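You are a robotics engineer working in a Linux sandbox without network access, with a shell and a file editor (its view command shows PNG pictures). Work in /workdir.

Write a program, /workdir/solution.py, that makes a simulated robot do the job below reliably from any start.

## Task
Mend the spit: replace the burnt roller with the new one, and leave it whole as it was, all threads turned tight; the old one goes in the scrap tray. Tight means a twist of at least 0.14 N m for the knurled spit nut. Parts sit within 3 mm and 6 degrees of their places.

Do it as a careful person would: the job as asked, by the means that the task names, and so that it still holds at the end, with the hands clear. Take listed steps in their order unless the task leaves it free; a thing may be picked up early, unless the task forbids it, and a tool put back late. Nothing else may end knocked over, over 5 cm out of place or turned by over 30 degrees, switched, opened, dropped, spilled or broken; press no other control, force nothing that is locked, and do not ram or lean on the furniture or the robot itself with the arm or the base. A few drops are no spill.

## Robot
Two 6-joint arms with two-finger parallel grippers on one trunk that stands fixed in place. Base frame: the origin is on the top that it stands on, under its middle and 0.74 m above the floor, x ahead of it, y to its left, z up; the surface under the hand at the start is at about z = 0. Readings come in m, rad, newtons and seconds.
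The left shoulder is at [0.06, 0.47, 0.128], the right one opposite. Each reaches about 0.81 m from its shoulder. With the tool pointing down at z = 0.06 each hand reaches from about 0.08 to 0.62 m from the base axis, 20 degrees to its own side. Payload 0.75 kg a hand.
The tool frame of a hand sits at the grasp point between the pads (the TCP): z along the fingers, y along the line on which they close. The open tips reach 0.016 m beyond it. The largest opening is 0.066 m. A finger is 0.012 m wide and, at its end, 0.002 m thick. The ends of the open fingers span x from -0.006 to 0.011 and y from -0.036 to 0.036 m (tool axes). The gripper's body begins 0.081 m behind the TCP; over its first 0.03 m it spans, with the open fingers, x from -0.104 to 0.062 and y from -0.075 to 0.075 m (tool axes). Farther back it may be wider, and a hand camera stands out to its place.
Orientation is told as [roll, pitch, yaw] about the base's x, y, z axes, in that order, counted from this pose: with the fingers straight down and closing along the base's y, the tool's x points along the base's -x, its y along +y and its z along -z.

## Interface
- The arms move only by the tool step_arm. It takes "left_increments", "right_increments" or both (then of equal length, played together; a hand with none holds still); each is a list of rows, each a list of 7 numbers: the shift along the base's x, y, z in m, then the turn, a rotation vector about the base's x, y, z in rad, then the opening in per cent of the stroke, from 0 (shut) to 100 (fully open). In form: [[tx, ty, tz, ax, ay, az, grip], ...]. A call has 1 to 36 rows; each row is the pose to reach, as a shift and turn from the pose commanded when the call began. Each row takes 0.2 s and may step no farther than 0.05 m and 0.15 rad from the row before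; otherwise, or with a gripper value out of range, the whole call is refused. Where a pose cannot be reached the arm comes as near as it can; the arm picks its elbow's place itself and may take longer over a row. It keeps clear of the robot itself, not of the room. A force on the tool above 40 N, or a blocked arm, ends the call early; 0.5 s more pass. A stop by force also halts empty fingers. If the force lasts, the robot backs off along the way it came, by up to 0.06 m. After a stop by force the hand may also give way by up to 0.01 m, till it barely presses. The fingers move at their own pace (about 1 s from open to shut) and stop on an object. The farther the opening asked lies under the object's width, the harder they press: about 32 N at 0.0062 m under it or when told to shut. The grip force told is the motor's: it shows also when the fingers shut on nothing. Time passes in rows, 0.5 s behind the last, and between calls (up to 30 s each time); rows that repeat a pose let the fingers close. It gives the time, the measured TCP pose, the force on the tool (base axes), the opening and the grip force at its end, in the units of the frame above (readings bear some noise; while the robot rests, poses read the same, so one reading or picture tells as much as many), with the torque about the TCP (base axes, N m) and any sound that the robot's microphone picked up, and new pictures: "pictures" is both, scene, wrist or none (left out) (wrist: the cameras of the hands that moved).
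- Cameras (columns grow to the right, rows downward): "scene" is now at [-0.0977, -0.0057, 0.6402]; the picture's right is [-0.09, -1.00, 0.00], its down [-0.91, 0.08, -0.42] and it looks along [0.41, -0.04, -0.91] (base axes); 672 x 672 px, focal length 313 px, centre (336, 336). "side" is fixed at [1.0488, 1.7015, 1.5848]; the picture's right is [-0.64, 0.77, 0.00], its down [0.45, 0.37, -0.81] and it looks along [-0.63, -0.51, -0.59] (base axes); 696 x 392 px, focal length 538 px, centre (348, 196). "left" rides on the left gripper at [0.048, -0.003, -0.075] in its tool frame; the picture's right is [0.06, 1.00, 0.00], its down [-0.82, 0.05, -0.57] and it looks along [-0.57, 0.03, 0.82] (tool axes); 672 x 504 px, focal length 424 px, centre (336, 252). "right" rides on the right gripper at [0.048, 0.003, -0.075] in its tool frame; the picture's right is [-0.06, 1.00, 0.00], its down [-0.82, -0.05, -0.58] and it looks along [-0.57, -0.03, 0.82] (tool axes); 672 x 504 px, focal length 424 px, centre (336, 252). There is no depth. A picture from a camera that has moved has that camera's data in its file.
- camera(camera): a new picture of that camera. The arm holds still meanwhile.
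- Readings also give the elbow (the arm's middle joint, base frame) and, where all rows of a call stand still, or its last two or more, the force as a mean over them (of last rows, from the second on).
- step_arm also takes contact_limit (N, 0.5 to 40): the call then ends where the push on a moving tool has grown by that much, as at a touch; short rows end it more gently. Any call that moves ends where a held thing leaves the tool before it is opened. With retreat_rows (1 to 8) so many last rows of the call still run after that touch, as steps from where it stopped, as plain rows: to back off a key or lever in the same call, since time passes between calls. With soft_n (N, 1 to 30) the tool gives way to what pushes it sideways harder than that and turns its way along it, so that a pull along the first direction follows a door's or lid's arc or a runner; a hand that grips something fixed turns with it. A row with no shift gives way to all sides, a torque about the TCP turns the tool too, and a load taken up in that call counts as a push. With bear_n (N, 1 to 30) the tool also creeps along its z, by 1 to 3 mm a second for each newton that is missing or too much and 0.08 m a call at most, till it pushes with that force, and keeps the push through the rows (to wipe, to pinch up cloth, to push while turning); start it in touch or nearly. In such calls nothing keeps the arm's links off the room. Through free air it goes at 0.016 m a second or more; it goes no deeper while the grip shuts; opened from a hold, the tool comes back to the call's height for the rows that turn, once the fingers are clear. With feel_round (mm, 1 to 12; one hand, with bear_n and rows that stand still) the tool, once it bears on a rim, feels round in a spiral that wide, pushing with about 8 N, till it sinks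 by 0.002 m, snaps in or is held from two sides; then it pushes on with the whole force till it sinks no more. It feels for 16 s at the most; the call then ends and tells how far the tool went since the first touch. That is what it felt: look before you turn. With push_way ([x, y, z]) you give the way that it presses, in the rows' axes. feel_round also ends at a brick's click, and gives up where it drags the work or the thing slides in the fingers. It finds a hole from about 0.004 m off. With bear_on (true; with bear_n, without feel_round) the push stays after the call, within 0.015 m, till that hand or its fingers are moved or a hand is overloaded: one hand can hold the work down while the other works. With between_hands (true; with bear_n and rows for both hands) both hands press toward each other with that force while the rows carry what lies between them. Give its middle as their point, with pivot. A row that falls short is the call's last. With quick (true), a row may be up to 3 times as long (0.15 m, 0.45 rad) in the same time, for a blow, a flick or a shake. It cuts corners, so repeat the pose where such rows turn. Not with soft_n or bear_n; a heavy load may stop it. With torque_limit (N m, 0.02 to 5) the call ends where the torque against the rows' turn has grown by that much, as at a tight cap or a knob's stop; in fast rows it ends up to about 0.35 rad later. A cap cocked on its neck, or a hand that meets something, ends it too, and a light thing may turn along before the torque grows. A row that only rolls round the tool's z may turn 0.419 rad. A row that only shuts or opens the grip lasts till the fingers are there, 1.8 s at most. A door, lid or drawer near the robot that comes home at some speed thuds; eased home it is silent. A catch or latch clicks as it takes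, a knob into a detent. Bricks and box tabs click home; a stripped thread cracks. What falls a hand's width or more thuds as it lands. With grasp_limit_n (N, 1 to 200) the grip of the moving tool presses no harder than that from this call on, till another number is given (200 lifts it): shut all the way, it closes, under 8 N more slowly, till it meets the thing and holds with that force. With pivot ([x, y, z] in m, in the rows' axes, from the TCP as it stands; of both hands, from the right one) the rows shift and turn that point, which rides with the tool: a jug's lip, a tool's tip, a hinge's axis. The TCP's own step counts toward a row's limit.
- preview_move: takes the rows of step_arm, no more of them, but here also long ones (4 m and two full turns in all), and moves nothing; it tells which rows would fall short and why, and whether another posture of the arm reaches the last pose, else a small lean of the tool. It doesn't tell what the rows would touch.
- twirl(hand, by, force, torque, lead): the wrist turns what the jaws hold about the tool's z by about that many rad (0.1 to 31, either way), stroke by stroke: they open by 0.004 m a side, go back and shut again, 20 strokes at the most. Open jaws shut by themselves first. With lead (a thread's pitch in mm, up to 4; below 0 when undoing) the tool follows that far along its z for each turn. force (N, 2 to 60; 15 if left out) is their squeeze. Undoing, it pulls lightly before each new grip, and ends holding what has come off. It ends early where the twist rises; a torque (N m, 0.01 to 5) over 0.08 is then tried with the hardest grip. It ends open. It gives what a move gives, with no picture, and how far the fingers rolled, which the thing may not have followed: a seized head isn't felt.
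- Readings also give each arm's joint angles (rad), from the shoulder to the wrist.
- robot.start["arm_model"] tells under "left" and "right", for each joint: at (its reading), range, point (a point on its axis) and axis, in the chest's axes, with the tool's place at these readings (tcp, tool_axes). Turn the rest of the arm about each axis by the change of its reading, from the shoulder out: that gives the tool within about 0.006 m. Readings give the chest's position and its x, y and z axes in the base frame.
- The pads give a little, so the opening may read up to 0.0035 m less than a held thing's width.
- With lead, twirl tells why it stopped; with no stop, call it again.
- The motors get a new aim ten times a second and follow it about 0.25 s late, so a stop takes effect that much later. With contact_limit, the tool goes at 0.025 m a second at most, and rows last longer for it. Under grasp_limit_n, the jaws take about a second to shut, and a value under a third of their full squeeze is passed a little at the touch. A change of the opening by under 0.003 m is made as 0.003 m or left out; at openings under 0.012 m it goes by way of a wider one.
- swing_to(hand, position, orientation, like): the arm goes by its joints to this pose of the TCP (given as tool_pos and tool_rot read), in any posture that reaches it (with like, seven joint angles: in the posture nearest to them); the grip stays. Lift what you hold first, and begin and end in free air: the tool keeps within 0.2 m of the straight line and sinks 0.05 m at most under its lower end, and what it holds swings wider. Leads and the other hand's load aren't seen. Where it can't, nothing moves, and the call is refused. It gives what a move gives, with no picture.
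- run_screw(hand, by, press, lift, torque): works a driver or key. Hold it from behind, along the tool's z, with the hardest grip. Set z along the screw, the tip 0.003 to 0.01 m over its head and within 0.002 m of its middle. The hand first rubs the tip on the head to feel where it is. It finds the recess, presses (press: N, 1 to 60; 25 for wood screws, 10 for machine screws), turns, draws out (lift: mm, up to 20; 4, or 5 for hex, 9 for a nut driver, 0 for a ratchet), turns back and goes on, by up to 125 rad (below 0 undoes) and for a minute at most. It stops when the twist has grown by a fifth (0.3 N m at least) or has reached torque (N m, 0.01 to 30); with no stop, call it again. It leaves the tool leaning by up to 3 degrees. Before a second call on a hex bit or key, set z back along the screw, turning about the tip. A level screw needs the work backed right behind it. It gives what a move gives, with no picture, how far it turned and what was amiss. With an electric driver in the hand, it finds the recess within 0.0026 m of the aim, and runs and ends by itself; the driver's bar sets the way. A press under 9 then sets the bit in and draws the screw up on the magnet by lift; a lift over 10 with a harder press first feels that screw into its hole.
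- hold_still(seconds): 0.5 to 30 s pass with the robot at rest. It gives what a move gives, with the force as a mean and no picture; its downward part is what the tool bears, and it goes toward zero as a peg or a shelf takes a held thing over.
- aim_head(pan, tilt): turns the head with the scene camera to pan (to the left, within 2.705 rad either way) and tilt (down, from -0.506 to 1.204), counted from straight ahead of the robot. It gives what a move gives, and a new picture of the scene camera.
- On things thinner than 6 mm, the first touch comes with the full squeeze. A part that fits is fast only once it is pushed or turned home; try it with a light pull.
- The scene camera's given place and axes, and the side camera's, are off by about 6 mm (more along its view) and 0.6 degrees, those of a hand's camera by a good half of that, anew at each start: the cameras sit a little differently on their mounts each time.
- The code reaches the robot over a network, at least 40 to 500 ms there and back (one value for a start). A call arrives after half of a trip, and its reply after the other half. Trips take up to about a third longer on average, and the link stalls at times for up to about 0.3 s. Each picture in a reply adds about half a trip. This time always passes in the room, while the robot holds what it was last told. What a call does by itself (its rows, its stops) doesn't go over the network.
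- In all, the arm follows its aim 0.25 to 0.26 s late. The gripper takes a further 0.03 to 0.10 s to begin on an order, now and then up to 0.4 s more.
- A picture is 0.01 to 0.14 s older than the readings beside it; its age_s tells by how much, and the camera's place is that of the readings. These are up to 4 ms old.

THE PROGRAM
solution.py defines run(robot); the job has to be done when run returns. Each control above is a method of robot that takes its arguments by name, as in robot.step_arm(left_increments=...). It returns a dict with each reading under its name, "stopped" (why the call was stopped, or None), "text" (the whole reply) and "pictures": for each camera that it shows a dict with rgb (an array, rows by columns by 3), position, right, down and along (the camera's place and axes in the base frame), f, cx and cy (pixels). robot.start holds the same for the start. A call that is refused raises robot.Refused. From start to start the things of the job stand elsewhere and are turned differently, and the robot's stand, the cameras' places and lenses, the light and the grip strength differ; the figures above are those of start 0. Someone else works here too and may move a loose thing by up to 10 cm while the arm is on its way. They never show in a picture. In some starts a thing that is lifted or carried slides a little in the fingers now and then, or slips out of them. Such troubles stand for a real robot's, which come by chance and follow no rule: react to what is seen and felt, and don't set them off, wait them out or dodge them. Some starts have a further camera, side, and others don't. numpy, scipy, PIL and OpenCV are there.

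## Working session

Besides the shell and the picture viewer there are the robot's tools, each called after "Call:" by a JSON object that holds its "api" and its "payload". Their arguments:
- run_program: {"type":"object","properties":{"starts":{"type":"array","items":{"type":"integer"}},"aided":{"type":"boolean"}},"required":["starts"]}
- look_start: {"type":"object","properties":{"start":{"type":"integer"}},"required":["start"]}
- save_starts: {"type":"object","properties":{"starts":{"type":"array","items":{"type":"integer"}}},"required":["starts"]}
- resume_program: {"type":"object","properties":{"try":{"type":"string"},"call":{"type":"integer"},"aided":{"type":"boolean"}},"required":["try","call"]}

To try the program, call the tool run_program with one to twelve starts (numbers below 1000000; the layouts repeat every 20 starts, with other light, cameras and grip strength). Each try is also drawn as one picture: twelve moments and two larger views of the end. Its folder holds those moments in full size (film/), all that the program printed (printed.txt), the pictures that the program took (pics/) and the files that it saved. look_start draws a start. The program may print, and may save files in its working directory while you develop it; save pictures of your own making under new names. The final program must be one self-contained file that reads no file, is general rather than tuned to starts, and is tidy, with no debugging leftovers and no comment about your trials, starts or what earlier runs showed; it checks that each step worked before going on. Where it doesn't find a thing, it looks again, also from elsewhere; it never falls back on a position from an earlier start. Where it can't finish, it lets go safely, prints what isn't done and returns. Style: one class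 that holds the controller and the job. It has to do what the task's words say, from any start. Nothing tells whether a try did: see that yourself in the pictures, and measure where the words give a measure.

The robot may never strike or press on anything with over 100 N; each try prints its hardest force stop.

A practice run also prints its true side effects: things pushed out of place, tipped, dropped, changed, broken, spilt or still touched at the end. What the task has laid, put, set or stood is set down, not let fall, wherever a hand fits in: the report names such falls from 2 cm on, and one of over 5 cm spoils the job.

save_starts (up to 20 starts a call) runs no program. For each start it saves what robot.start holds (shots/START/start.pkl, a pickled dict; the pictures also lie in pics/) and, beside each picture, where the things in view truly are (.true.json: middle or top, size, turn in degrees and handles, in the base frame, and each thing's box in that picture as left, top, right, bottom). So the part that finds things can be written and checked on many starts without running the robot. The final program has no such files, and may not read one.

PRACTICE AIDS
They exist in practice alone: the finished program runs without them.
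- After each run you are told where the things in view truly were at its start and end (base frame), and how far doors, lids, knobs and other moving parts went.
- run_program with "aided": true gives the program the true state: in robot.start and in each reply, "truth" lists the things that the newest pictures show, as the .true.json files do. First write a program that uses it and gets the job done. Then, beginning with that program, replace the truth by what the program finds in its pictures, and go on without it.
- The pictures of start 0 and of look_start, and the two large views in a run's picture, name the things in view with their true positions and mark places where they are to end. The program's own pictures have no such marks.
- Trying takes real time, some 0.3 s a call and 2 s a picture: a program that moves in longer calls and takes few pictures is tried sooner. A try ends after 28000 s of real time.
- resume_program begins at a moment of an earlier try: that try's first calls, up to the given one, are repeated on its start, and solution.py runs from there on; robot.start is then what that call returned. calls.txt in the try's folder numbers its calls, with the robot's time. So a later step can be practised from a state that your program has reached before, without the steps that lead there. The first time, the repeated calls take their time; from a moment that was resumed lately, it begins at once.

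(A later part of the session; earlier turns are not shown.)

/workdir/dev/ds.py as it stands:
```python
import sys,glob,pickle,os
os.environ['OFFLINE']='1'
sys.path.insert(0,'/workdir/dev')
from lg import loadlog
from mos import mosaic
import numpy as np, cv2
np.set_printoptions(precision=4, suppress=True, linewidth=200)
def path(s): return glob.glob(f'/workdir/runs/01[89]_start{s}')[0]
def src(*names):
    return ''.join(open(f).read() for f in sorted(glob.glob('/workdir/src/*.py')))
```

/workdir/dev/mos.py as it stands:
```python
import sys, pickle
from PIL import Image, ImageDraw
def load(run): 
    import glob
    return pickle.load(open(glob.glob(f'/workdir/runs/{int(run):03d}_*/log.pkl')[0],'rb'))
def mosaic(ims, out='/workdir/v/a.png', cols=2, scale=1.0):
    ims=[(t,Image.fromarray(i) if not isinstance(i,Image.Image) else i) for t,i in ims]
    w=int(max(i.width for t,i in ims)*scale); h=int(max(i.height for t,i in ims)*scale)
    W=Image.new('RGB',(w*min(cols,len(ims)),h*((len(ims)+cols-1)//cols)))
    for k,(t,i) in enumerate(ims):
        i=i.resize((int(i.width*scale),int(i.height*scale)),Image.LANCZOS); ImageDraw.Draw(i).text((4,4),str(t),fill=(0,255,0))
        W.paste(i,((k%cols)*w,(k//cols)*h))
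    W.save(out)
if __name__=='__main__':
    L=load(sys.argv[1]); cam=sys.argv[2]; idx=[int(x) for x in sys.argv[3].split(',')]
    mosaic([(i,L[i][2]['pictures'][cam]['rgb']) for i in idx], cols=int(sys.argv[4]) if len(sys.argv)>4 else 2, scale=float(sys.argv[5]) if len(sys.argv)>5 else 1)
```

```bash
cd /workdir && cat src/c_arm.py dev/tail.py dev/ed.py
```

```text
class SpitMender:
    """Controller for the two arms, and the job that they do.

    A step that doesn't work raises RuntimeError; the hands then back off and the job goes on from what is seen.
    """

    ROLL = 2.9  # rad that the wrist rolls either way
    PITCH = 0.00125 / (2 * np.pi)  # m that the nut rises for each rad
    THREAD = 6.0 * 2 * np.pi  # rad from tight to free

    def __init__(self, robot):
        self.robot = robot
        self.arms = [make_arm(robot.start, name) for name in ("left", "right")]
        self.stack = list(AS_FOUND)  # parts on the spindle, from below
        self.loose = {"new roller": None}  # parts on the table and their poses, None where unknown
        self.last_seen = {}
        self.spindle = self.tray = self.bare = None
        self.fixtures = np.zeros((1, 4))
        self.undone = 0.0  # rad by which the nut is unscrewed
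        self.tight, self.snapped, self.scrapped, self.spit_in_doubt = True, True, False, False
        self.take_readings(robot.start)

    # ------------------------------------------------------------ moving the arms

    def take_readings(self, reply):
        self.heard = "".join(line for line in reply["text"].splitlines() if line.startswith("heard"))
        for arm in self.arms:
            arm.reading = reply[arm.name + "_joint angles"]
            angles = np.delete(arm.reading, 2) * [-arm.side, 1, 1, -arm.side, 1, -arm.side]
            exact = inverse(arm, *tool_reading(reply, arm.name), angles)
            arm.q = exact if np.abs(exact - angles).max() < 0.01 else angles
            arm.width = reply[arm.name + "_gripper_width"]
            if arm.held and arm.width < arm.held.width - 0.008:
                self.lose(arm)

    def lose(self, arm):
        name, arm.held = arm.held.name, None
        self.loose[name], self.last_seen[name] = None, flat(self.pose(arm)[0])
        raise RuntimeError(f"the {name} has left the fingers")

    def anchor(self, arm):
        """Name the arm's resting pose as its aim, which isn't known exactly at the start or after a stop."""
        place, axes = forward(arm, arm.q + sag(arm, arm.q))
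        orientation = Rotation.from_matrix(axes @ TOOL_DOWN).as_euler("xyz")
        try:
            reply = self.robot.swing_to(hand=arm.name, position=place.tolist(), orientation=orientation.tolist(), like=arm.reading)
        except self.robot.Refused as refusal:
            print("   anchor refused", refusal)  # dev
            return
        before = arm.q  # dev
        arm.aim, arm.adrift = (place, axes), bool(reply["stopped"])
        self.take_readings(reply)
        print("   anchor", (arm.q - before) * 1e3)  # dev

    def joints(self, arm):
        return arm.q + arm.offset

    def pose(self, arm):
        return forward(arm, self.joints(arm))

    def place_of(self, arm, point):
        place, axes = self.pose(arm)
        return place + axes @ point

    def other(self, arm):
        return self.arms[arm is self.arms[0]]

    def send(self, arm, aims, grips=None, **options):
        """Play rows that aim at the given tool poses, in the frame of the readings."""
        if arm.adrift:
            self.anchor(arm)
        place, axes = arm.aim
        grips = grips or [arm.grip] * len(aims)
        rows, last = [], np.zeros(3)
        for (aim, aim_axes), grip in zip(aims, grips):
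            change = turn_of(aim_axes @ axes.T)
            last = min((change + 2 * np.pi * laps * unit(change) for laps in (-1, 0, 1)), key=lambda way: norm(way - last))
            rows.append([*(aim - place).tolist(), *last.tolist(), float(grip)])
        reply = self.robot.step_arm(**{arm.name + "_increments": rows}, **options)
        cut_short = reply["stopped"] or "commanded pose" in reply["text"]
        arm.grip, arm.aim = grips[-1], aims[-1]
        if cut_short:
            arm.aim, arm.adrift = tool_reading(reply, arm.name), True
        self.take_readings(reply)
        if cut_short and "torque grew" not in reply["text"]:
            raise RuntimeError(f"the {arm.name} arm was stopped: {reply['stopped']}")
        return reply

    def follow(self, arm, path, free=True, look=False):
        """Take the true joint angles along a path, aiming ahead by what friction and weight hold back."""
        q, before, way, aims = arm.q, arm.q, np.zeros(6), []
        for angles in path:
            goal = angles - arm.offset
            moved = np.abs(goal - q) > 6e-4
            way, q = np.where(moved, np.sign(goal - q), way), np.where(moved, goal, q)
            aims.append(forward(arm, goal + sag(arm, goal) + FRICTION * way))
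        aims += aims[-1:] * look
        for first in range(0, len(aims), 36):
            pictures = "wrist" if look and first + 36 >= len(aims) else "none"
            reply = self.send(arm, aims[first:first + 36], quick=True, pictures=pictures)
        if free:
            sure = way * (arm.q - before) > 0.004
            arm.bias = np.clip(arm.bias + 0.35 * sure * np.clip(goal - arm.q, -0.01, 0.01), -0.03, 0.03)
        return self.view(arm, reply) if look else None

    def travel(self, arm, goal, look=False):
        """Go through free air, by way of the travelling height where something is in the way."""
        here, balls = self.joints(arm), self.obstacles(arm)
        need = min(0.035, room(arm, here, balls), room(arm, goal, balls)) - 0.004
        ways = [[], [raised(arm, here)], [raised(arm, goal)], [raised(arm, here), raised(arm, goal)]]
        for stops in ways if here[4] * goal[4] > 0 else ways[-1:]:
            path = [here]
            for stop in stops + [goal]:
                path += sweep(arm, path[-1], stop)
            if min(room(arm, q, balls) for q in path) > need:
                break
        return self.follow(arm, path[1:], look=look)

    def go_home(self, arm):
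        home = np.array([0.3, 0.47 * arm.side, 0.35])
        if arm.way_out is None and norm(self.pose(arm)[0] - home) > 0.05:
            self.travel(arm, inverse(arm, home, attitude(0)))

    def bring(self, arm, point, goal, tool, step=0.015, **options):
        """Take a point that rides with the tool in a line to a goal; tells by how much it is off."""
        self.follow(arm, straight(arm, self.joints(arm), goal - tool @ point, tool, step), **options)
        return self.place_of(arm, point) - goal

    def settle(self, arm, point, goal, tool, across=0.0008, along=0.002):
        """Correct what is left after a move: with the whole arm, or finely with the wrist alone."""
        for _ in range(4):
            place, axes = self.pose(arm)
            miss, wrist = place + axes @ point - goal, place - arm.hand * axes[:, 2]
            print("      miss", miss * 1e3)  # dev
            if abs(miss[2]) > along or norm(miss[:2]) > 0.003:
                self.bring(arm, point, goal, tool)
            elif norm(miss[:2]) > across:
                axes = swing(unit(goal + miss - wrist), unit(goal + miss[2] * UP - wrist)) @ axes
                self.follow(arm, [inverse(arm, wrist + arm.hand * axes[:, 2], axes, self.joints(arm))], free=False)
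            else:
                break

    def set_grip(self, arm, opening, force=200):
        """Open or shut the fingers while the arm neither pushes nor pulls."""
        rest = forward(arm, arm.q + sag(arm, arm.q))
        self.send(arm, [rest] * 4, [arm.grip] + [opening] * 3, quick=True, grasp_limit_n=force)

    def roll(self, arm, angle, step, **options):
        """Roll the wrist alone to an angle, starting gently."""
        (place, axes), change = arm.aim, angle - arm.q[5]
        turns = np.cumsum(np.minimum(0.1 * np.arange(1, 36), step))
        turns = np.append(turns[turns < abs(change)], abs(change))[:36] * np.sign(change)
        return self.send(arm, [(place, axes @ about_z(part)) for part in turns], **options)

    def withdraw(self, arm):
        """Leave the way the hand came, with the fingers open unless they carry a part."""
        if not arm.held and arm.grip < 100:
            self.set_grip(arm, 100)
        if arm.way_out is not None:
            self.bring(arm, np.zeros(3), arm.way_out, self.pose(arm)[1], free=False)
            arm.way_out = None


# ================= dev =================
import pickle, traceback, time, builtins, os
np.set_printoptions(precision=2, suppress=True, linewidth=220, legacy='1.25')
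MAX_SETBACKS=6
CLOCK=[0,0]
def print(*a,**k):
    if os.environ.get('OFFLINE'): return builtins.print(f'[{CLOCK[0]}]',*a,**k)
    with open('dbg.txt','a') as f: builtins.print(f'[{CLOCK[0]} {CLOCK[1]:.0f}]',*a,file=f)
    if a and a[0] in('Setback:',) or str(a[0]).startswith('Not done'): builtins.print(f'[{CLOCK[0]}]',*a)
class Recorder:
    def __init__(s, robot):
        s.robot=robot; s.start=robot.start; s.Refused=robot.Refused; s.n=0; s.keep('start',{},robot.start)
    def keep(s,name,k,r):
        r=dict(r); r['pictures']={c:{**p,'rgb':cv2.imencode('.png',p['rgb'])[1]} for c,p in (r.get('pictures') or {}).items() if c in('left','right')}
        with open('log.pkl','ab') as f: pickle.dump((name,k,r),f)
    def __getattr__(s,name):
        def call(**k):
            r=getattr(s.robot,name)(**k); s.keep(name,k,r); s.n+=1; CLOCK[:]=s.n,r.get('time_s',0)
            if r.get('stopped') or 'reach' in r['text'] or 'heard' in r['text'] or 'short' in r['text']:
                print('   !!',[l[:200] for l in r['text'].split('\n') if not l.startswith(('time_s','left_','right_','chest','head ','left joints','right joints'))])
            return r
        return call
def run(robot):
    m=SpitMender(Recorder(robot))
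    try: m.work()
    except Exception:
        print(traceback.format_exc()); builtins.print(traceback.format_exc()[-300:])
    print('END',m.stack,m.tight,m.scrapped)
def sub(f,a,b,n=1):
    s=open(f).read(); assert s.count(a)>=1,(f,a)
    if n==1: assert s.count(a)==1,(f,a,s.count(a))
    open(f,'w').write(s.replace(a,b))
def between(f,a,b,new):
    s=open(f).read(); i=s.index(a); j=s.index(b,i); open(f,'w').write(s[:i]+new+s[j:])
A,B,W,P,C,D=['/workdir/src/'+x for x in('a_geo.py','b_vis.py','b_wfind.py','b_xplan.py','c_arm.py','d_job.py')]
```

```bash
cd /workdir && cat src/d_job.py
```

```text
    # ------------------------------------------------------------ looking

    def view(self, arm, reply):
        """The reply's picture; a part in the hand is measured in it and then masked."""
        view = make_view(arm, reply["pictures"][arm.name])
        if arm.held:
            fit = fit_held(arm, view)
            print("   held", arm.held.name, round(fit.score, 2), fit.origin * 1e3, (fit.origin - arm.held.origin) * 1e3, np.degrees(turn_of(fit.axes @ arm.held.axes.T)))  # dev
            if fit.score > 0.45:
                arm.held.origin, arm.held.axes = fit.origin, fit.axes
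            view.free = past_hand(arm, arm.held)
        return view

    def look_from(self, arm, q):
        self.go_home(self.other(arm))
        return self.travel(arm, q, look=True)

    def look_at(self, pose, marks):
        return self.look_from(pose.arm, vantage(pose.arm, pose.off, marks, self.obstacles(pose.arm)))

    def look_round(self, arm, centre, height):
        return [self.look_from(arm, q) for q in overviews(arm, flat(centre), height)]

    def scan(self, ahead):
        """Look across the table from both sides."""
        return [self.look_from(arm, inverse(arm, np.array([ahead, aside * arm.side, height]), attitude(-1.75 * arm.side, lean)))
                for arm in self.arms[::-1] for aside, height, lean in ((0.36, 0.35, -0.3), (0.28, 0.36, 0), (0.2, 0.39, 0.38))]

    def searches(self, centre, height=0.03):
        """Sets of views, first round the place where a thing was last seen and then across the whole table."""
        if centre is not None:
            for arm in sorted(self.arms, key=lambda arm: norm(arm.shoulder - centre)):
                yield self.look_round(arm, centre, height)
        for ahead in (0.27, 0.38):
            yield self.scan(ahead)

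    def survey(self):
        """Find the spit, calibrate both arms on it, and map the table with the tray and the new roller."""
        views = []
        for more in self.searches(None):
            views += more
            for arm in self.arms:
                arm.wood = wood_tint([view for view in views if view.arm is arm])
            stand = find_spit(more, self.stack)
            if stand:
                break
        else:
            raise RuntimeError("the spit isn't to be seen")
        for arm in self.arms:
            views += self.look_round(arm, stand[0], PIN_TIP)
        self.spindle = calibrate(self.arms, views, self.stack, *stand)
        self.bare, self.fixtures = map_table(views, self.spindle[0])
        self.tray = find_tray(views)
        self.loose["new roller"] = find_part(views, PARTS["new roller"], self.taken())

    def taken(self):
        return [(self.spindle[0], 0.03)] + [(thing.origin, 0.02) for thing in self.loose.values() if thing]

    def obstacles(self, arm, *but):
        """Balls that fill what an arm has to keep off, but for the named things."""
        things = {"fixtures": self.fixtures}
        if self.other(arm).way_out is not None:
            place, axes = self.pose(self.other(arm))
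            hand = np.array([(-0.05, 0, -0.13), (0, 0.03, -0.12), (0, -0.03, -0.12), (0, 0, -0.2)])
            things["hand"] = balls_at(hand @ axes.T + place, 0.06)
        if self.spindle:
            heights = np.arange(0.03, 0.23, 0.015)
            radii = np.interp(heights, [0.03, 0.1, 0.19, 0.22], [0.025, 0.031, 0.018, 0.009])
            things["spit"] = balls_at(self.spindle[0] + heights[:, None] * UP, radii)
            things["stand"] = balls_at(self.spindle[0] + ring(0.07, 0, 16), 0.015)
        if self.tray:
            things["tray"] = self.tray.balls
        for name, thing in self.loose.items():
            if thing:
                things[name] = balls_at([middle_of(PARTS[name], thing)], PARTS[name].radius + 0.003)
        return np.concatenate([balls for name, balls in things.items() if name not in but])

    def on_spindle(self, height):
        origin, axes = self.spindle
        return origin + height * axes[:, 2]

    def nut_lift(self, stack):
        return self.PITCH * np.clip(self.undone, 0, self.THREAD) * (stack[-1] == "nut")

    def top_seat(self):
        """Where the foot of the topmost part on the spindle is."""
        return self.on_spindle(PARTS[self.stack[-1]].seat + self.nut_lift(self.stack))

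    def see_spindle(self, view, stacks=()):
        """Take the spindle's pose from a view; tells which parts show on it, the expected ones or one of the stacks."""
        origin, axes = self.spindle
        stacks = [self.stack, *stacks]
        fits = [fit_spindle(view, stack, flat(origin), axes, self.nut_lift(stack)) for stack in stacks]
        fit, stack = max(zip(fits, stacks), key=lambda pair: pair[0].evidence + 5 * (pair[1] is self.stack))
        print("   spindle", round(fit.score, 2), round(fit.seen, 2), [round(f.evidence) for f in fits], (fit.origin + PIN_TIP * fit.axes[:, 2]) * 1e3, np.degrees(fit.axes[:2, 2]))  # dev
        if fit.score > 0.5 and fit.seen > 0.3:
            self.spindle = fit.origin, fit.axes
            return stack

    def likely_stacks(self):
        """What else may be on the spindle: its top part may have come off, or a missing one dropped back on."""
        level = len(self.stack)
        missing = [name for name in dict.fromkeys(AS_FOUND[level:level + 1] + MENDED[level:level + 1]) if self.is_lost(name)]
        return [self.stack + [name] for name in missing if name != "new roller" or self.scrapped] + [self.stack[:-1]] * (level > 1)

    def is_lost(self, name):
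        return name in self.loose and not self.loose[name]

    def sight_spit(self, pose):
        """Look at the spit from close by, and check that it carries the parts that it should."""
        rims = spit_shape(self.stack).rims[-4:] + [(0.005, 0.2), (0.004, 0.213), (0.003, PIN_TIP)]
        stack = self.see_spindle(self.look_at(pose, rim_marks(rims, *self.spindle)), self.likely_stacks())
        if not stack:
            self.spit_in_doubt = True
            raise RuntimeError("the spit doesn't show as expected")
        if len(stack) > len(self.stack):
            del self.loose[stack[-1]]
            self.stack = stack
        elif len(stack) < len(self.stack):
            name = self.stack.pop()
            self.loose[name], self.last_seen[name] = None, flat(self.spindle[0])
            raise RuntimeError(f"the {name} isn't on the spit")

    def sight_part(self, pose, name):
        """Look at a loose part from close by, and check that it lies about as it should."""
        part, thing = PARTS[name], self.loose[name]
        view = self.look_at(pose, rim_marks(part.shape.rims, thing.origin, thing.axes))
        fit = fit_part(view, part, thing, 40)
        if thing.doubt > 0.5:
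            other = fit_any_way_up(view, part, flat(middle_of(part, fit)), 24)
            print("   any way up", fit.evidence, other.evidence, other.axes[:, 2])  # dev
            fit = other if other.evidence > fit.evidence + 3 else fit
        print("   part", name, round(fit.score, 2), round(fit.seen, 2), round(colour_share(view, part, fit), 2), fit.origin * 1e3, (fit.origin - thing.origin) * 1e3, fit.axes[:, 2])  # dev
        if merit(fit) < 0.55:
            self.loose[name], self.last_seen[name] = None, thing.origin
            raise RuntimeError(f"the {name} isn't where it was")
        self.loose[name] = Record(origin=fit.origin, axes=fit.axes, doubt=thing.doubt)
        if fit.axes[:, 2] @ thing.axes[:, 2] < 0.85:
            raise RuntimeError(f"the {name} lies another way up")
        return view

    def locate_spit(self):
        for views in self.searches(self.spindle[0], PIN_TIP):
            stand = find_spit(views, self.stack)
            if stand:
                self.spindle, self.spit_in_doubt = stand, False
                return
        raise RuntimeError("the spit isn't to be seen")

    def locate_tray(self):
        for views in self.searches(self.last_seen.get("tray")):
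            self.tray = find_tray(views)
            if self.tray:
                return
        raise RuntimeError("the scrap tray isn't to be seen")

    def locate(self, name):
        """Find a part again: on the spindle, if it was lost there, or on the table."""
        centre = self.last_seen.get(name)
        above = centre is not None and norm(flat(centre - self.spindle[0])) < 0.05 and self.choose_grip(name, "spit")
        if above:
            self.sight_spit(above)
        for views in self.searches(centre) if self.is_lost(name) else ():
            self.loose[name] = find_part(views, PARTS[name], self.taken())
            if self.loose[name]:
                break
        if self.is_lost(name):
            raise RuntimeError(f"the {name} isn't to be seen")

    # ------------------------------------------------------------ choosing grips and places

    def pose_at(self, arm, hold, where, margin=0.0):
        """The best way to have a part on the spit, in the tray, or at a pose on the table."""
        seat = PARTS[hold.name].seat
        if where == "spit":
            origin, axes, rise = self.on_spindle(seat), np.eye(3), PIN_TIP + 0.022 - seat
        elif where == "tray":
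            origin, axes, rise = self.tray.floor, np.eye(3), 0.1
        else:
            origin, axes, rise = where.origin, where.axes, 0.07
        return best_pose(arm, hold, origin, axes, lambda tool: rise * UP, self.obstacles(arm, where, hold.name), margin)

    def choose_grip(self, name, start, goal=None, leans=LEANS, arms=None):
        """The grip with the least lean that takes a part at start and, if there is a goal, suits there too."""
        for lean in leans:
            options = []
            for arm in arms or self.arms:
                grip = self.pose_at(arm, hold_on(name, lean), start, 0.02)
                if grip and (not goal or self.pose_at(arm, grip.hold, goal, 0.03)):
                    grip.cost += norm(forward(arm, grip.at)[0] - arm.shoulder) + 3 * abs(lean)
                    grip.lean = lean  # dev
                    options.append(grip)
            if options:
                return min(options, key=lambda option: option.cost)

    def free_spots(self, arm, radius):
        """Bare places on the table within an arm's reach: first the handy ones that the other arm has no use for."""
        gap = np.minimum(self.bare, 0.07)
        things = [(thing.origin, 0.03) for thing in self.loose.values() if thing] + [(self.spindle[0], 0.085)]
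        for origin, size in things + ([(self.tray.floor, 0.08)] if self.tray else []):
            gap = np.minimum(gap, norm(GRID - flat(origin)) - size)
        out, shared = GRID - flat(arm.shoulder), norm(GRID - flat(self.other(arm).shoulder)) < 0.58
        strain = np.maximum(norm(out) - 0.47, 0) + np.maximum(0.33 * norm(out) - out[..., 0], 0)
        worth = 2 + 3 * gap - norm(GRID - flat(self.spindle[0])) - 3 * strain - 0.1 * shared
        return peaks(worth * (gap > radius + 0.018) * (np.abs(norm(out) - 0.4) < 0.16) * (out[..., 0] > 0.03), 0.025, 0, 150)

    def resting_places(self, arm):
        """Ways to put the held part down: upright if its hold allows, and first where it can be taken onward."""
        name = arm.held.name
        spots, goal = self.free_spots(arm, PARTS[name].radius), "spit" if name != "burnt roller" else self.tray and "tray"
        upright = [standing(spot) for spot in spots] * bool(arm.held.axes[2, 2] < -0.45)
        sideways = [lying(PARTS[name], spot, yaw) for spot in spots[:30] for yaw in np.arange(8) * np.pi / 4]
        for rests, onward in ((upright, (goal, LEANS)), (upright, None), (sideways, (None, TURNING_LEANS)), (sideways, None)):
            for rest in rests:
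                pose = self.pose_at(arm, arm.held, rest, 0.02)
                if pose and (not onward or self.choose_grip(name, rest, *onward)):
                    yield pose, rest

    # ------------------------------------------------------------ handling parts

    def close_in(self, pose, origin, axes):
        """Put the open fingers round a part, coming from above."""
        arm, hold = pose.arm, pose.hold
        tool = swing(pose.tool @ hold.axes[:, 2], axes[:, 2]) @ pose.tool
        goal = origin + tool @ (PAD - hold.origin)
        goal[2] = max(goal[2], tip_drop(tool) + 0.0012)
        way = axes[:, 2] if hold.name in self.stack else unit(UP - tool[2, 1] * tool[:, 1])
        above = goal + way * (forward(arm, pose.off)[0] - forward(arm, pose.at)[0])[2]
        self.bring(arm, PAD, above, tool, 0.02)
        arm.way_out = above - tool @ PAD
        if self.bring(arm, PAD, goal + 0.002 * UP, tool)[2] > 0.009:
            raise RuntimeError(f"the fingers don't get down to the {hold.name}")
        self.settle(arm, PAD, goal, tool, 0.0015, 0.0015 if hold.name == "disc" else 0.0022)

    def grasp(self, arm, name, force):
        self.set_grip(arm, 0, force)
        print("   grasp", name, arm.width)  # dev
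        if not -2 * PARTS[name].taper - 0.0035 < arm.width - 2 * PARTS[name].radius < 0.0026:
            raise RuntimeError(f"the fingers haven't got the {name}")

    def now_holding(self, arm, name, origin, axes):
        place, tool = self.pose(arm)
        axis = axes[:, 2] @ tool
        arm.held = Record(name=name, width=arm.width, origin=(origin - place) @ tool * [1, 0, 1],
                          axes=attitude(0, np.arctan2(-axis[0], -axis[2])).T)
        self.loose.pop(name, None)
        if name in self.stack:
            self.stack.remove(name)

    def leave_on_spit(self, arm):
        self.stack.append(arm.held.name)
        arm.held = None

    def lay_hold(self, grip):
        """Grip a part on the spit or on the table; the nut is unscrewed first."""
        arm, name = grip.arm, grip.hold.name
        print("   grip", name, arm.name, np.degrees(grip.lean).round(), grip.at.round(2))  # dev
        if name in self.stack:
            self.sight_spit(grip)
            origin, axes = self.top_seat(), self.spindle[1]
        else:
            self.sight_part(grip, name)
            origin, axes = self.loose[name].origin, self.loose[name].axes
        self.close_in(grip, origin, axes)
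        if self.stack[-1] == name == "nut":
            self.unscrew(grip)
        else:
            self.grasp(arm, name, 200 if name == "cap" else 25)
            self.now_holding(arm, name, origin, axes)

    def aligned(self, pose, axis):
        """The pose's tool axes, put right for how the part now sits in the fingers."""
        return swing(pose.tool @ pose.arm.held.axes[:, 2], axis) @ pose.tool

    def shows(self, view, colour, marks):
        """The share of the marks in view that have a colour."""
        share, seen = read_off(view, coloured(view, colour), marks)
        print("   shows", colour, share[seen].mean(), seen.mean())  # dev
        return share[seen].sum() / max(seen.sum(), 1)

    def set_down(self, pose, rest):
        """Lower the held part till it bears on a level place, let it go and look at it."""
        arm, held = pose.arm, pose.arm.held
        tool = self.aligned(pose, rest.axes[:, 2])
        self.bring(arm, held.origin, rest.origin + 0.045 * UP, tool, 0.02)
        arm.way_out = rest.origin + 0.06 * UP - tool @ held.origin
        self.bring(arm, held.origin, rest.origin + 0.008 * UP, tool)
        miss = self.bring(arm, held.origin, rest.origin - 0.003 * UP, tool, 0.006, free=False)
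        print("   set down", miss * 1e3)  # dev
        if miss[2] > 0.01:
            self.bare[norm(GRID - flat(rest.origin)) < 0.03] = 0
            raise RuntimeError(f"something is in the way of the {held.name}")
        arm.held, self.loose[held.name] = None, Record(origin=rest.origin + flat(miss), axes=rest.axes, doubt=rest.doubt)
        self.withdraw(arm)
        return self.sight_part(pose, held.name)

    def park(self, arm):
        """Put the held part down on a bare place on the table."""
        for pose, rest in self.resting_places(arm):
            print("   park", rest.origin, rest.axes[:, 2], pose.at.round(2))  # dev
            marks = flat(rest.origin) + np.array([ring(radius, 0, 16) for radius in (0.01, 0.022, 0.035)])
            view = self.look_at(pose, marks)
            self.shows(view, "wood", marks)  # dev
            self.set_down(pose, rest)
            return
        raise RuntimeError(f"there is no free place for the {arm.held.name}")

    def scrap(self, arm):
        """Stand the burnt roller in the tray."""
        pose, floor = self.pose_at(arm, arm.held, "tray"), self.tray.floor
        if not pose:
            raise RuntimeError("the scrap tray is out of reach")
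        marks = floor + np.array([ring(radius, 0.015, 16) for radius in (0.02, 0.035, 0.048)])
        if self.shows(self.look_at(pose, marks), "red", marks) > 0.85:
            self.scrapped = self.shows(self.set_down(pose, standing(floor)), "red", marks[1:2]) > 0.4
        if not self.scrapped:
            self.tray, self.last_seen["tray"] = None, floor
            raise RuntimeError("the scrap tray isn't where it was")

    def put_on(self, arm):
        """Lower the held part over the spindle; the nut is given its first turn and the cap is pushed home."""
        held, pose = arm.held, self.pose_at(arm, arm.held, "spit")
        if not pose:
            raise RuntimeError("the spit is out of reach")
        self.sight_spit(pose)
        if held.name == "nut":
            self.undone, self.tight = self.THREAD, False
        tool, rest = self.aligned(pose, self.spindle[1][:, 2]), PARTS[held.name].seat + self.nut_lift([held.name])
        self.bring(arm, held.origin, self.on_spindle(PIN_TIP + 0.01), tool)
        arm.way_out = self.on_spindle(PIN_TIP + 0.022) - tool @ held.origin
        self.settle(arm, held.origin, self.on_spindle(PIN_TIP + 0.007), tool, along=0.003)
        for height in [stop for stop in (0.212, 0.197) if stop > rest + 0.004] + [rest - 0.003]:
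            miss = self.bring(arm, held.origin, self.on_spindle(height), tool, 0.008, free=False)
            print("   lowered", height, miss * 1e3)  # dev
            if miss[2] > 0.009:
                raise RuntimeError(f"the {held.name} doesn't go over the spindle")
        if held.name == "cap":
            self.push_home(arm)
        self.leave_on_spit(arm)
        if held.name == "nut":
            self.twist(arm, self.ROLL, 0.2)
        self.withdraw(arm)
        self.sight_spit(pose)

    def stays_behind(self, arm, rise):
        """Lift the held part and see whether the spindle stays in its stand; if not, lower it again."""
        (place, tool), (origin, axes) = self.pose(arm), self.spindle
        view = self.follow(arm, straight(arm, self.joints(arm), place + rise * axes[:, 2], tool, 0.007), free=False, look=True)
        lift = self.pose(arm)[0] - place
        seated, lifted = (fit_spindle(view, self.stack, flat(origin) + shift, axes) for shift in (0, lift))
        print("   lift test", lift * 1e3, seated.score, seated.origin[2], lifted.score, lifted.origin[2], seated.seen)  # dev
        behind = "pop" in self.heard or lift[2] > rise / 2 and max(seated, lifted, key=lambda fit: fit.score).origin[2] < lift[2] / 2
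        if not behind:
            self.bring(arm, np.zeros(3), place, tool, 0.007, free=False)
        return behind

    # ------------------------------------------------------------ the cap

    def pull_cap(self):
        """One hand holds the spit down by a roller while the other pulls the cap off."""
        options, name = [], self.stack[1]
        for holder in self.arms:
            grip = self.choose_grip("cap", "spit", arms=[self.other(holder)])
            clamp = best_pose(holder, hold_on(name, np.pi / 2), self.on_spindle(PARTS[name].seat), np.eye(3),
                              lambda tool: -0.06 * tool[:, 2], self.obstacles(holder, "spit"), 0.03)
            print("   clamp", holder.name, clamp and (clamp.cost, clamp.at.round(2)), grip and grip.cost)  # dev
            options += [(grip, clamp)] * bool(grip and clamp)
        if not options:
            raise RuntimeError("the hands can't both get at the spit")
        grip, clamp = min(options, key=lambda pair: pair[0].cost + pair[1].cost)
        holder = clamp.arm
        self.go_home(holder)
        if not self.see_spindle(self.look_from(holder, clamp.off)):
            self.spit_in_doubt = True
            raise RuntimeError("the spit doesn't show as expected")
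        goal = self.on_spindle(PARTS[name].seat) + clamp.tool @ (PAD - clamp.hold.origin)
        holder.way_out = self.pose(holder)[0]
        self.bring(holder, PAD, goal, clamp.tool)
        self.settle(holder, PAD, goal, clamp.tool, 0.002, 0.004)
        self.grasp(holder, name, 200)
        self.bring(holder, PAD, self.place_of(holder, PAD) - 0.02 * UP, self.pose(holder)[1], 0.005, free=False)
        self.lay_hold(grip)
        self.snapped = False
        if not self.stays_behind(grip.arm, 0.035):
            self.leave_on_spit(grip.arm)
            raise RuntimeError("the cap doesn't come off")

    def push_home(self, arm):
        """Push the held cap down on the spindle till it snaps, or else holds when it is pulled."""
        tool = self.pose(arm)[1]
        for depth in np.arange(0.008, 0.03, 0.004):
            self.snapped = "snap" in self.heard
            if self.snapped:
                return
            miss = self.bring(arm, arm.held.origin, self.on_spindle(PARTS["cap"].seat - depth), tool, 0.004, free=False)
            print("   push", depth, miss * 1e3, self.heard)  # dev
        self.set_grip(arm, 0)
        self.snapped = not self.stays_behind(arm, 0.014)
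        if not self.snapped:
            raise RuntimeError("the cap hasn't snapped on")

    def snap_cap(self):
        """Push home a cap that sits loose on the spindle."""
        grip = self.choose_grip("cap", "spit")
        if not grip:
            raise RuntimeError("the cap is out of reach")
        self.lay_hold(grip)
        self.push_home(grip.arm)
        self.leave_on_spit(grip.arm)
        self.withdraw(grip.arm)
        self.sight_spit(grip)

    # ------------------------------------------------------------ the nut

    def regrip_nut(self, grip, angle, force):
        """Let go of the nut, roll the wrist to an angle and take it again, close to the roll's axis."""
        arm = grip.arm
        self.set_grip(arm, 66)
        self.roll(arm, angle, 0.44, quick=True)
        self.see_spindle(self.view(arm, self.send(arm, [arm.aim], pictures="wrist")))
        tool = grip.tool @ about_z(angle + arm.offset[5] - grip.at[5])
        self.settle(arm, PAD * [0.5, 0, 1], self.top_seat() + 0.012 * UP, tool, 0.0012)
        self.grasp(arm, "nut", force)

    def twist(self, arm, angle, step=0.4, **options):
        """Turn the gripped nut by rolling the wrist to an angle; tells whether its twist stopped the turn."""
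        before = arm.q[5]
        reply = self.roll(arm, angle, step, **options)
        change = arm.q[5] - before
        self.undone -= np.sign(change) * max(abs(change) - 0.15, 0)
        print("   twist", round(change, 2), round(self.undone / 2 / np.pi, 2), arm.width, reply[arm.name + "_ft_torque"], bool(reply["stopped"]))  # dev
        return "torque grew" in reply["text"]

    def unscrew(self, grip):
        """Undo the nut stroke by stroke; the last stroke ends with the pads upright, to lift it off."""
        arm = grip.arm
        start = level = grip.at[5] - arm.offset[5]
        for _ in range(14):
            last = start > level and self.undone + start - level > self.THREAD + 1.2
            self.regrip_nut(grip, start, 200 if self.tight else 25 if last else 16)
            self.twist(arm, level if last else -self.ROLL)
            self.tight, start = False, self.ROLL
            if last:
                self.undone = self.THREAD
                self.now_holding(arm, "nut", self.top_seat(), self.spindle[1])
                if self.stays_behind(arm, 0.014):
                    return
                self.leave_on_spit(arm)
                self.undone -= 5
        raise RuntimeError("the nut doesn't come off")

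    def screw_tight(self):
        """Run the nut down, and tighten it with the hardest grip until the twist is well over what is asked."""
        grip = self.choose_grip("nut", "spit")
        if not grip:
            raise RuntimeError("the nut is out of reach")
        arm, level = grip.arm, grip.at[5] - grip.arm.offset[5]
        print("   grip", "nut", arm.name, np.degrees(grip.lean).round(), grip.at.round(2))  # dev
        self.sight_spit(grip)
        self.close_in(grip, self.top_seat(), self.spindle[1])
        for _ in range(12):
            self.regrip_nut(grip, -self.ROLL, 16)
            if self.twist(arm, self.ROLL, torque_limit=0.12) and self.undone < 0.3 * self.THREAD:
                self.regrip_nut(grip, level - 0.6, 200)
                self.tight = self.twist(arm, level + 0.8, 0.04, torque_limit=0.3)
            if self.tight:
                self.undone = 0.0
                self.withdraw(arm)
                self.sight_spit(grip)
                return
        raise RuntimeError("the nut doesn't get tight")

    # ------------------------------------------------------------ the job

    def transfer(self, name, goal):
        """Carry a part to the spit, to the tray or, with no goal, to the table.

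        Where no one grip suits both ends, the part is first put down upright at a better place.
        """
        start = "spit" if name in self.stack else self.loose[name]
        direct = self.choose_grip(name, start, goal)
        grip = direct or self.choose_grip(name, start, leans=ANY_LEANS)
        if not grip:
            raise RuntimeError(f"the {name} is out of reach")
        self.lay_hold(grip)
        self.withdraw(grip.arm)
        {"spit": self.put_on, "tray": self.scrap, None: self.park}[direct and goal](grip.arm)

    def next_step(self):
        """The step that the present state calls for, with its arguments; None when all is done."""
        lost, top = [name for name in self.loose if self.is_lost(name)], self.stack[-1]
        if self.bare is None:
            return self.survey,
        if self.spit_in_doubt:
            return self.locate_spit,
        if lost:
            return self.locate, lost[0]
        if not self.tray and not self.scrapped:
            return self.locate_tray,
        if self.stack != MENDED[:len(self.stack)]:
            return (self.pull_cap,) if top == "cap" else (self.transfer, top, "tray" if top == "burnt roller" else None)
        if not self.scrapped:
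            return self.transfer, "burnt roller", "tray"
        if top == "nut" and not self.tight:
            return self.screw_tight,
        if self.stack != MENDED:
            return self.transfer, MENDED[len(self.stack)], "spit"
        if not self.snapped:
            return self.snap_cap,

    def clear_hands(self):
        """Get both hands away from the work, the upper one first, and put down what they carry."""
        arms = sorted(self.arms, key=lambda arm: -arm.q[4])
        for arm in arms:
            self.withdraw(arm)
            if self.other(arm).way_out is not None:
                self.go_home(arm)
        for arm in arms:
            if arm.held:
                self.park(arm)

    def not_done(self):
        lacks = [f"the {name} isn't on the spit" for name in MENDED if name not in self.stack]
        lacks += ["the burnt roller isn't in the scrap tray"] * (not self.scrapped)
        return lacks + ["the nut isn't tight"] * (not self.tight) + ["the cap isn't snapped on"] * (not self.snapped)

    def work(self):
        setbacks = 0
        for count in range(70):
            try:
                self.clear_hands()
                step = self.next_step()
                if not step or setbacks > 14 or count > 60:
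                    for arm in self.arms:
                        self.go_home(arm)
                    break
                print("STEP", step[0].__name__, step[1:])  # dev
                step[0](*step[1:])
            except (RuntimeError, self.robot.Refused) as trouble:
                setbacks += 1
                print("Setback:", trouble)
                if setbacks >= MAX_SETBACKS: return  # dev
        print("Not done: " + "; ".join(self.not_done()) if self.not_done() else "The spit is mended.")


def run(robot):
    SpitMender(robot).work()
```

```bash
cd /workdir && ls runs | tail -14; for s in 138; do echo == $s; cat runs/021_start$s/printed.txt | head -40; grep -n -B22 -A25 "haven't got" runs/021_start$s/dbg.txt | cut -c1-200; done
```

```text
020_start128
020_start129
021_start120
021_start122
021_start125
021_start126
021_start130
021_start132
021_start134
021_start136
021_start137
021_start138
021_start144
021_start148
== 138
[191] Setback: the fingers haven't got the disc
[194] Setback: the disc isn't where it was
155-[168 420]    grip small roller right 12.0 [ 0.85  0.4   1.72 -0.02  0.82  0.08]
156-[169 426]    part small roller 0.87 1.0 0.34 [ 369.93 -119.8     0.47] [-0.25  0.04  0.1 ] [-0.  0.  1.]
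157-[171 429]       miss [-0.35 -1.14  3.23]
158-[172 430]       miss [1.25 1.8  3.01]
159-[173 431]       miss [-1.43 -1.36 -0.44]
160-[174 432]       miss [ 0.77 -0.4  -0.68]
161-[175 435]    grasp small roller 0.0351
162-[177 443]    held small roller 0.82 [ 8.52 -0.17 30.68] [-0.23 -0.17  0.61] [ 0.27 -0.04 -0.06]
163-[177 443]    spindle 0.8 0.92 [57, 27] [ 127.28 -126.15  226.02] [-0.61 -0.13]
164-[178 445]       miss [-0.82 -0.61  3.05]
165-[179 446]       miss [ 0.26  1.11 -0.52]
166-[180 447]       miss [ 0.73 -0.07 -1.  ]
167-[181 449]    lowered 0.212 [-0.09  1.26 -0.45]
168-[182 450]    lowered 0.197 [0.94 1.1  0.25]
169-[183 452]    lowered 0.154 [-0.72  2.43  2.81]
170-[186 458]    spindle 0.83 1.0 [77, 53] [ 128.18 -127.06  225.94] [-0.39 -0.08]
171-[186 458] STEP transfer ('disc', 'spit')
172-[186 458]    grip disc right 12.0 [ 1.04  0.41  1.74  0.08  0.79 -0.32]
173-[187 464]    part disc 0.94 1.0 0.85 [285.82 -64.61   0.92] [ 0.29 -0.01  0.11] [-0. -0.  1.]
174-[189 468]       miss [-1.24  0.33  2.21]
175-[190 469]       miss [ 0.01  0.09 -0.92]
176-[191 472]    grasp disc 0.0
177:[191 472] Setback: the fingers haven't got the disc
178-[193 477] STEP transfer ('disc', 'spit')
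179-[193 477]    grip disc right 12.0 [ 1.04  0.41  1.74  0.08  0.79 -0.32]
180-[194 478]    part disc 0.0 1.0 0.0 [274.25 -57.83   0.93] [-11.57   6.78   0.01] [-0. -0.  1.]
181-[194 478] Setback: the disc isn't where it was
182-[194 478] STEP locate ('disc',)
183-[198 490]    cand [0.34 0.01 0.  ] [-0.01 -0.    1.  ] 0.95 0.92
184-[198 490]    cand [0.34 0.   0.  ] [0. 0. 1.] 0.94 0.76
185-[198 490]    cand [ 0.15 -0.2   0.02] [ 0.76 -0.64 -0.13] 0.74 0.74
186-[198 490]    cand [0.35 0.   0.  ] [-0.    0.01  1.  ] 1.0 0.81
187-[198 490]    cand [-0.    0.19  0.02] [ 0.74  0.67 -0.05] 0.78 0.79
188-[198 490]    cand [0.35 0.   0.  ] [-0.    0.02  1.  ] 0.91 0.58
189-[198 490]    cand [0.01 0.04 0.02] [-0.7  -0.71 -0.03] 0.72 0.35
190-[198 490] STEP transfer ('disc', 'spit')
191-[198 490]    grip disc right 12.0 [ 0.96  0.8   1.03  0.21  1.29 -1.45]
192-[199 497]    any way up 46.8 46.8 [-0. -0.  1.]
193-[199 497]    part disc 0.94 1.0 0.82 [344.46   5.98   0.27] [-1.12  1.72 -2.72] [-0. -0.  1.]
194-[201 501]       miss [-0.14 -0.02  3.42]
195-[202 502]       miss [-0.03 -0.09 -0.58]
196-[203 504]    grasp disc 0.0331
197-[205 511]    held disc 0.92 [ 4.75 -0.02 19.86] [-1.09 -0.02 -1.33] [-0.01 -0.01  0.  ]
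198-[205 511]    spindle 0.83 0.84 [67, 32] [ 127.89 -126.35  225.93] [-0.44  0.08]
199-[206 513]       miss [-0.31 -0.54  3.39]
200-[207 514]       miss [0.57 0.38 0.26]
201-[208 516]    lowered 0.212 [-0.71 -1.21  0.65]
202-[209 517]    lowered 0.197 [-0.56 -0.32  0.26]
```

```bash
cd /workdir && cat dev/rp.py; cat dev/coll.py; cat dev/t23.py; grep -h "shows" runs/021_*/dbg.txt | awk '{print $4, $5}' | sort | awk '{printf "%s %.2f; ", $1, $2}'
```

```text
"""replay a run offline with its own (or current) code"""
import sys,glob,pickle,os,builtins
os.environ['OFFLINE']='1'
sys.path.insert(0,'/workdir/dev')
import numpy as np, cv2
from mos import mosaic
def rpath(s):
    return sorted(glob.glob(f'/workdir/runs/*_start{s}'))[-1] if isinstance(s,int) or s.isdigit() else s
def stream(s,decode=True):
    L=[]
    with open(rpath(s)+'/log.pkl','rb') as f:
        while True:
            try: L.append(pickle.load(f))
            except EOFError: break
    if decode:
        for n,k,r in L:
            for p in r['pictures'].values(): p['rgb']=cv2.imdecode(p['rgb'],1)
    return L
class Stop(BaseException): pass
class Fake:
    class Refused(Exception): pass
    def __init__(s,L,until=None,hook=None): s.L=L; s.n=0; s.start=L[0][2]; s.until=until; s.hook=hook
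    def __getattr__(s,name):
        def call(**k):
            if s.n+1>=len(s.L) or (s.until and s.n>=s.until): raise Stop()
            s.n+=1; n,k0,r=s.L[s.n]; s.G['CLOCK'][0]=s.n
            assert n==name,(s.n,n,name)
            return r
        return call
def load(s,code=None,until=None,quiet=True):
    L=stream(s); G={'__name__':'sol'}
    exec(open(code or rpath(s)+'/solution.py').read(),G)
    if quiet: G['print']=lambda *a,**k:None
    rb=Fake(L,until); rb.G=G; m=G['SpitMender'](rb)
    return m,G,rb
def play(m):
    try: m.work()
    except Stop: pass
"""replay runs and keep the views by caller"""
from rp import *
for s in sys.argv[1:]:
    m,G,rb=load(s); out=[]
    def slim(v): return dict({k:x for k,x in vars(v).items() if k not in('arm','lab','tints')},wood=v.arm.wood)
    shows=m.shows
    def spy(v,c,marks): out.append(dict(kind=c,n=rb.n,v=slim(v),marks=marks)); return shows(v,c,marks)
    m.shows=spy; play(m); pickle.dump(out,open(f'/tmp/sh{s}.pkl','wb'))
from ds import *
exec(src()); import builtins; print=builtins.print
def full(d):
    v=Record(**d); c=cv2.GaussianBlur(v.rgb.astype(np.float32),(0,0),.8); v.lab=cv2.cvtColor(c/255,cv2.COLOR_RGB2Lab); v.tints=np.log(c+8)@np.float32([[1/3,1,0],[1/3,-1,1],[1/3,0,-1]]); v.arm=Record(wood=v.wood); return v
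T={'red':[],'wood':[]}
for f in glob.glob('/tmp/sh1*.pkl'):
    for o in pickle.load(open(f,'rb')):
        v=full(o['v']); t,seen=read_off(v,v.tints,o['marks']); T[o['kind']].append(t[seen]-v.wood)
im=np.full((700,1400,3),255,np.uint8)
for k,c in(('red',(0,0,255)),('wood',(0,140,0))):
    t=np.concatenate(T[k]); print(k,np.percentile(t,[0.2,1,5,50,95,99,99.8],axis=0).T)
    for b,r,y in t:
        cv2.circle(im,(int(200+r*300),int(450-y*400)),1,c,-1); cv2.circle(im,(int(900+r*300),int(250-b*250)),1,c,-1)
for x in(200,900):
    for r in np.arange(0,1.5,.1): cv2.line(im,(int(x+r*300),0),(int(x+r*300),700),(200,200,200),1)
cv2.line(im,(0,450),(700,450),(0,0,0)); cv2.line(im,(700,250),(1400,250),(0,0,0))
cv2.imwrite('/workdir/v/a.png',im)
red 0.36; red 0.63; red 0.64; red 0.64; red 0.66; red 0.69; red 0.70; red 0.73; red 0.73; red 0.74; red 0.74; red 0.75; red 0.75; red 0.76; red 0.76; red 0.77; red 0.78; red 0.81; red 0.82; red 0.82; red 0.82; red 0.86; red 0.88; red 0.89; red 0.98; red 1.00; red 1.00; red 1.00; red 1.00; red 1.00; red 1.00; red 1.00; red 1.00; red 1.00; red 1.00; red 1.00; red 1.00; red 1.00; red 1.00; wood 0.35; wood 0.36; wood 0.40; wood 0.42; wood 0.46; wood 0.48; wood 0.58; wood 0.66; wood 0.67; wood 0.69; wood 0.73; wood 0.73; wood 0.73; wood 0.73; wood 0.76; wood 0.78; wood 0.79; wood 0.79; wood 0.86; wood 0.86; wood 0.87; wood 0.89; wood 0.90; wood 0.90; wood 0.91; wood 0.93; wood 0.95; wood 0.95; wood 0.95; wood 0.95; wood 0.96; wood 0.96; wood 0.96; wood 0.96; wood 0.96; wood 0.97; wood 0.97; wood 0.98; wood 0.98; wood 0.98; wood 0.98; wood 0.99; wood 0.99; wood 0.99; wood 0.99; wood 0.99; wood 0.99; wood 0.99; wood 1.00; wood 1.00; wood 1.00; wood 1.00; wood 1.00; wood 1.00; wood 1.00; wood 1.00; wood 1.00; wood 1.00; wood 1.00; wood 1.00; wood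 1.00; wood 1.00; wood 1.00; wood 1.00; wood 1.00; wood 1.00; wood 1.00; wood 1.00; wood 1.00; wood 1.00; wood 1.00; wood 1.00; wood 1.00; wood 1.00; 
```

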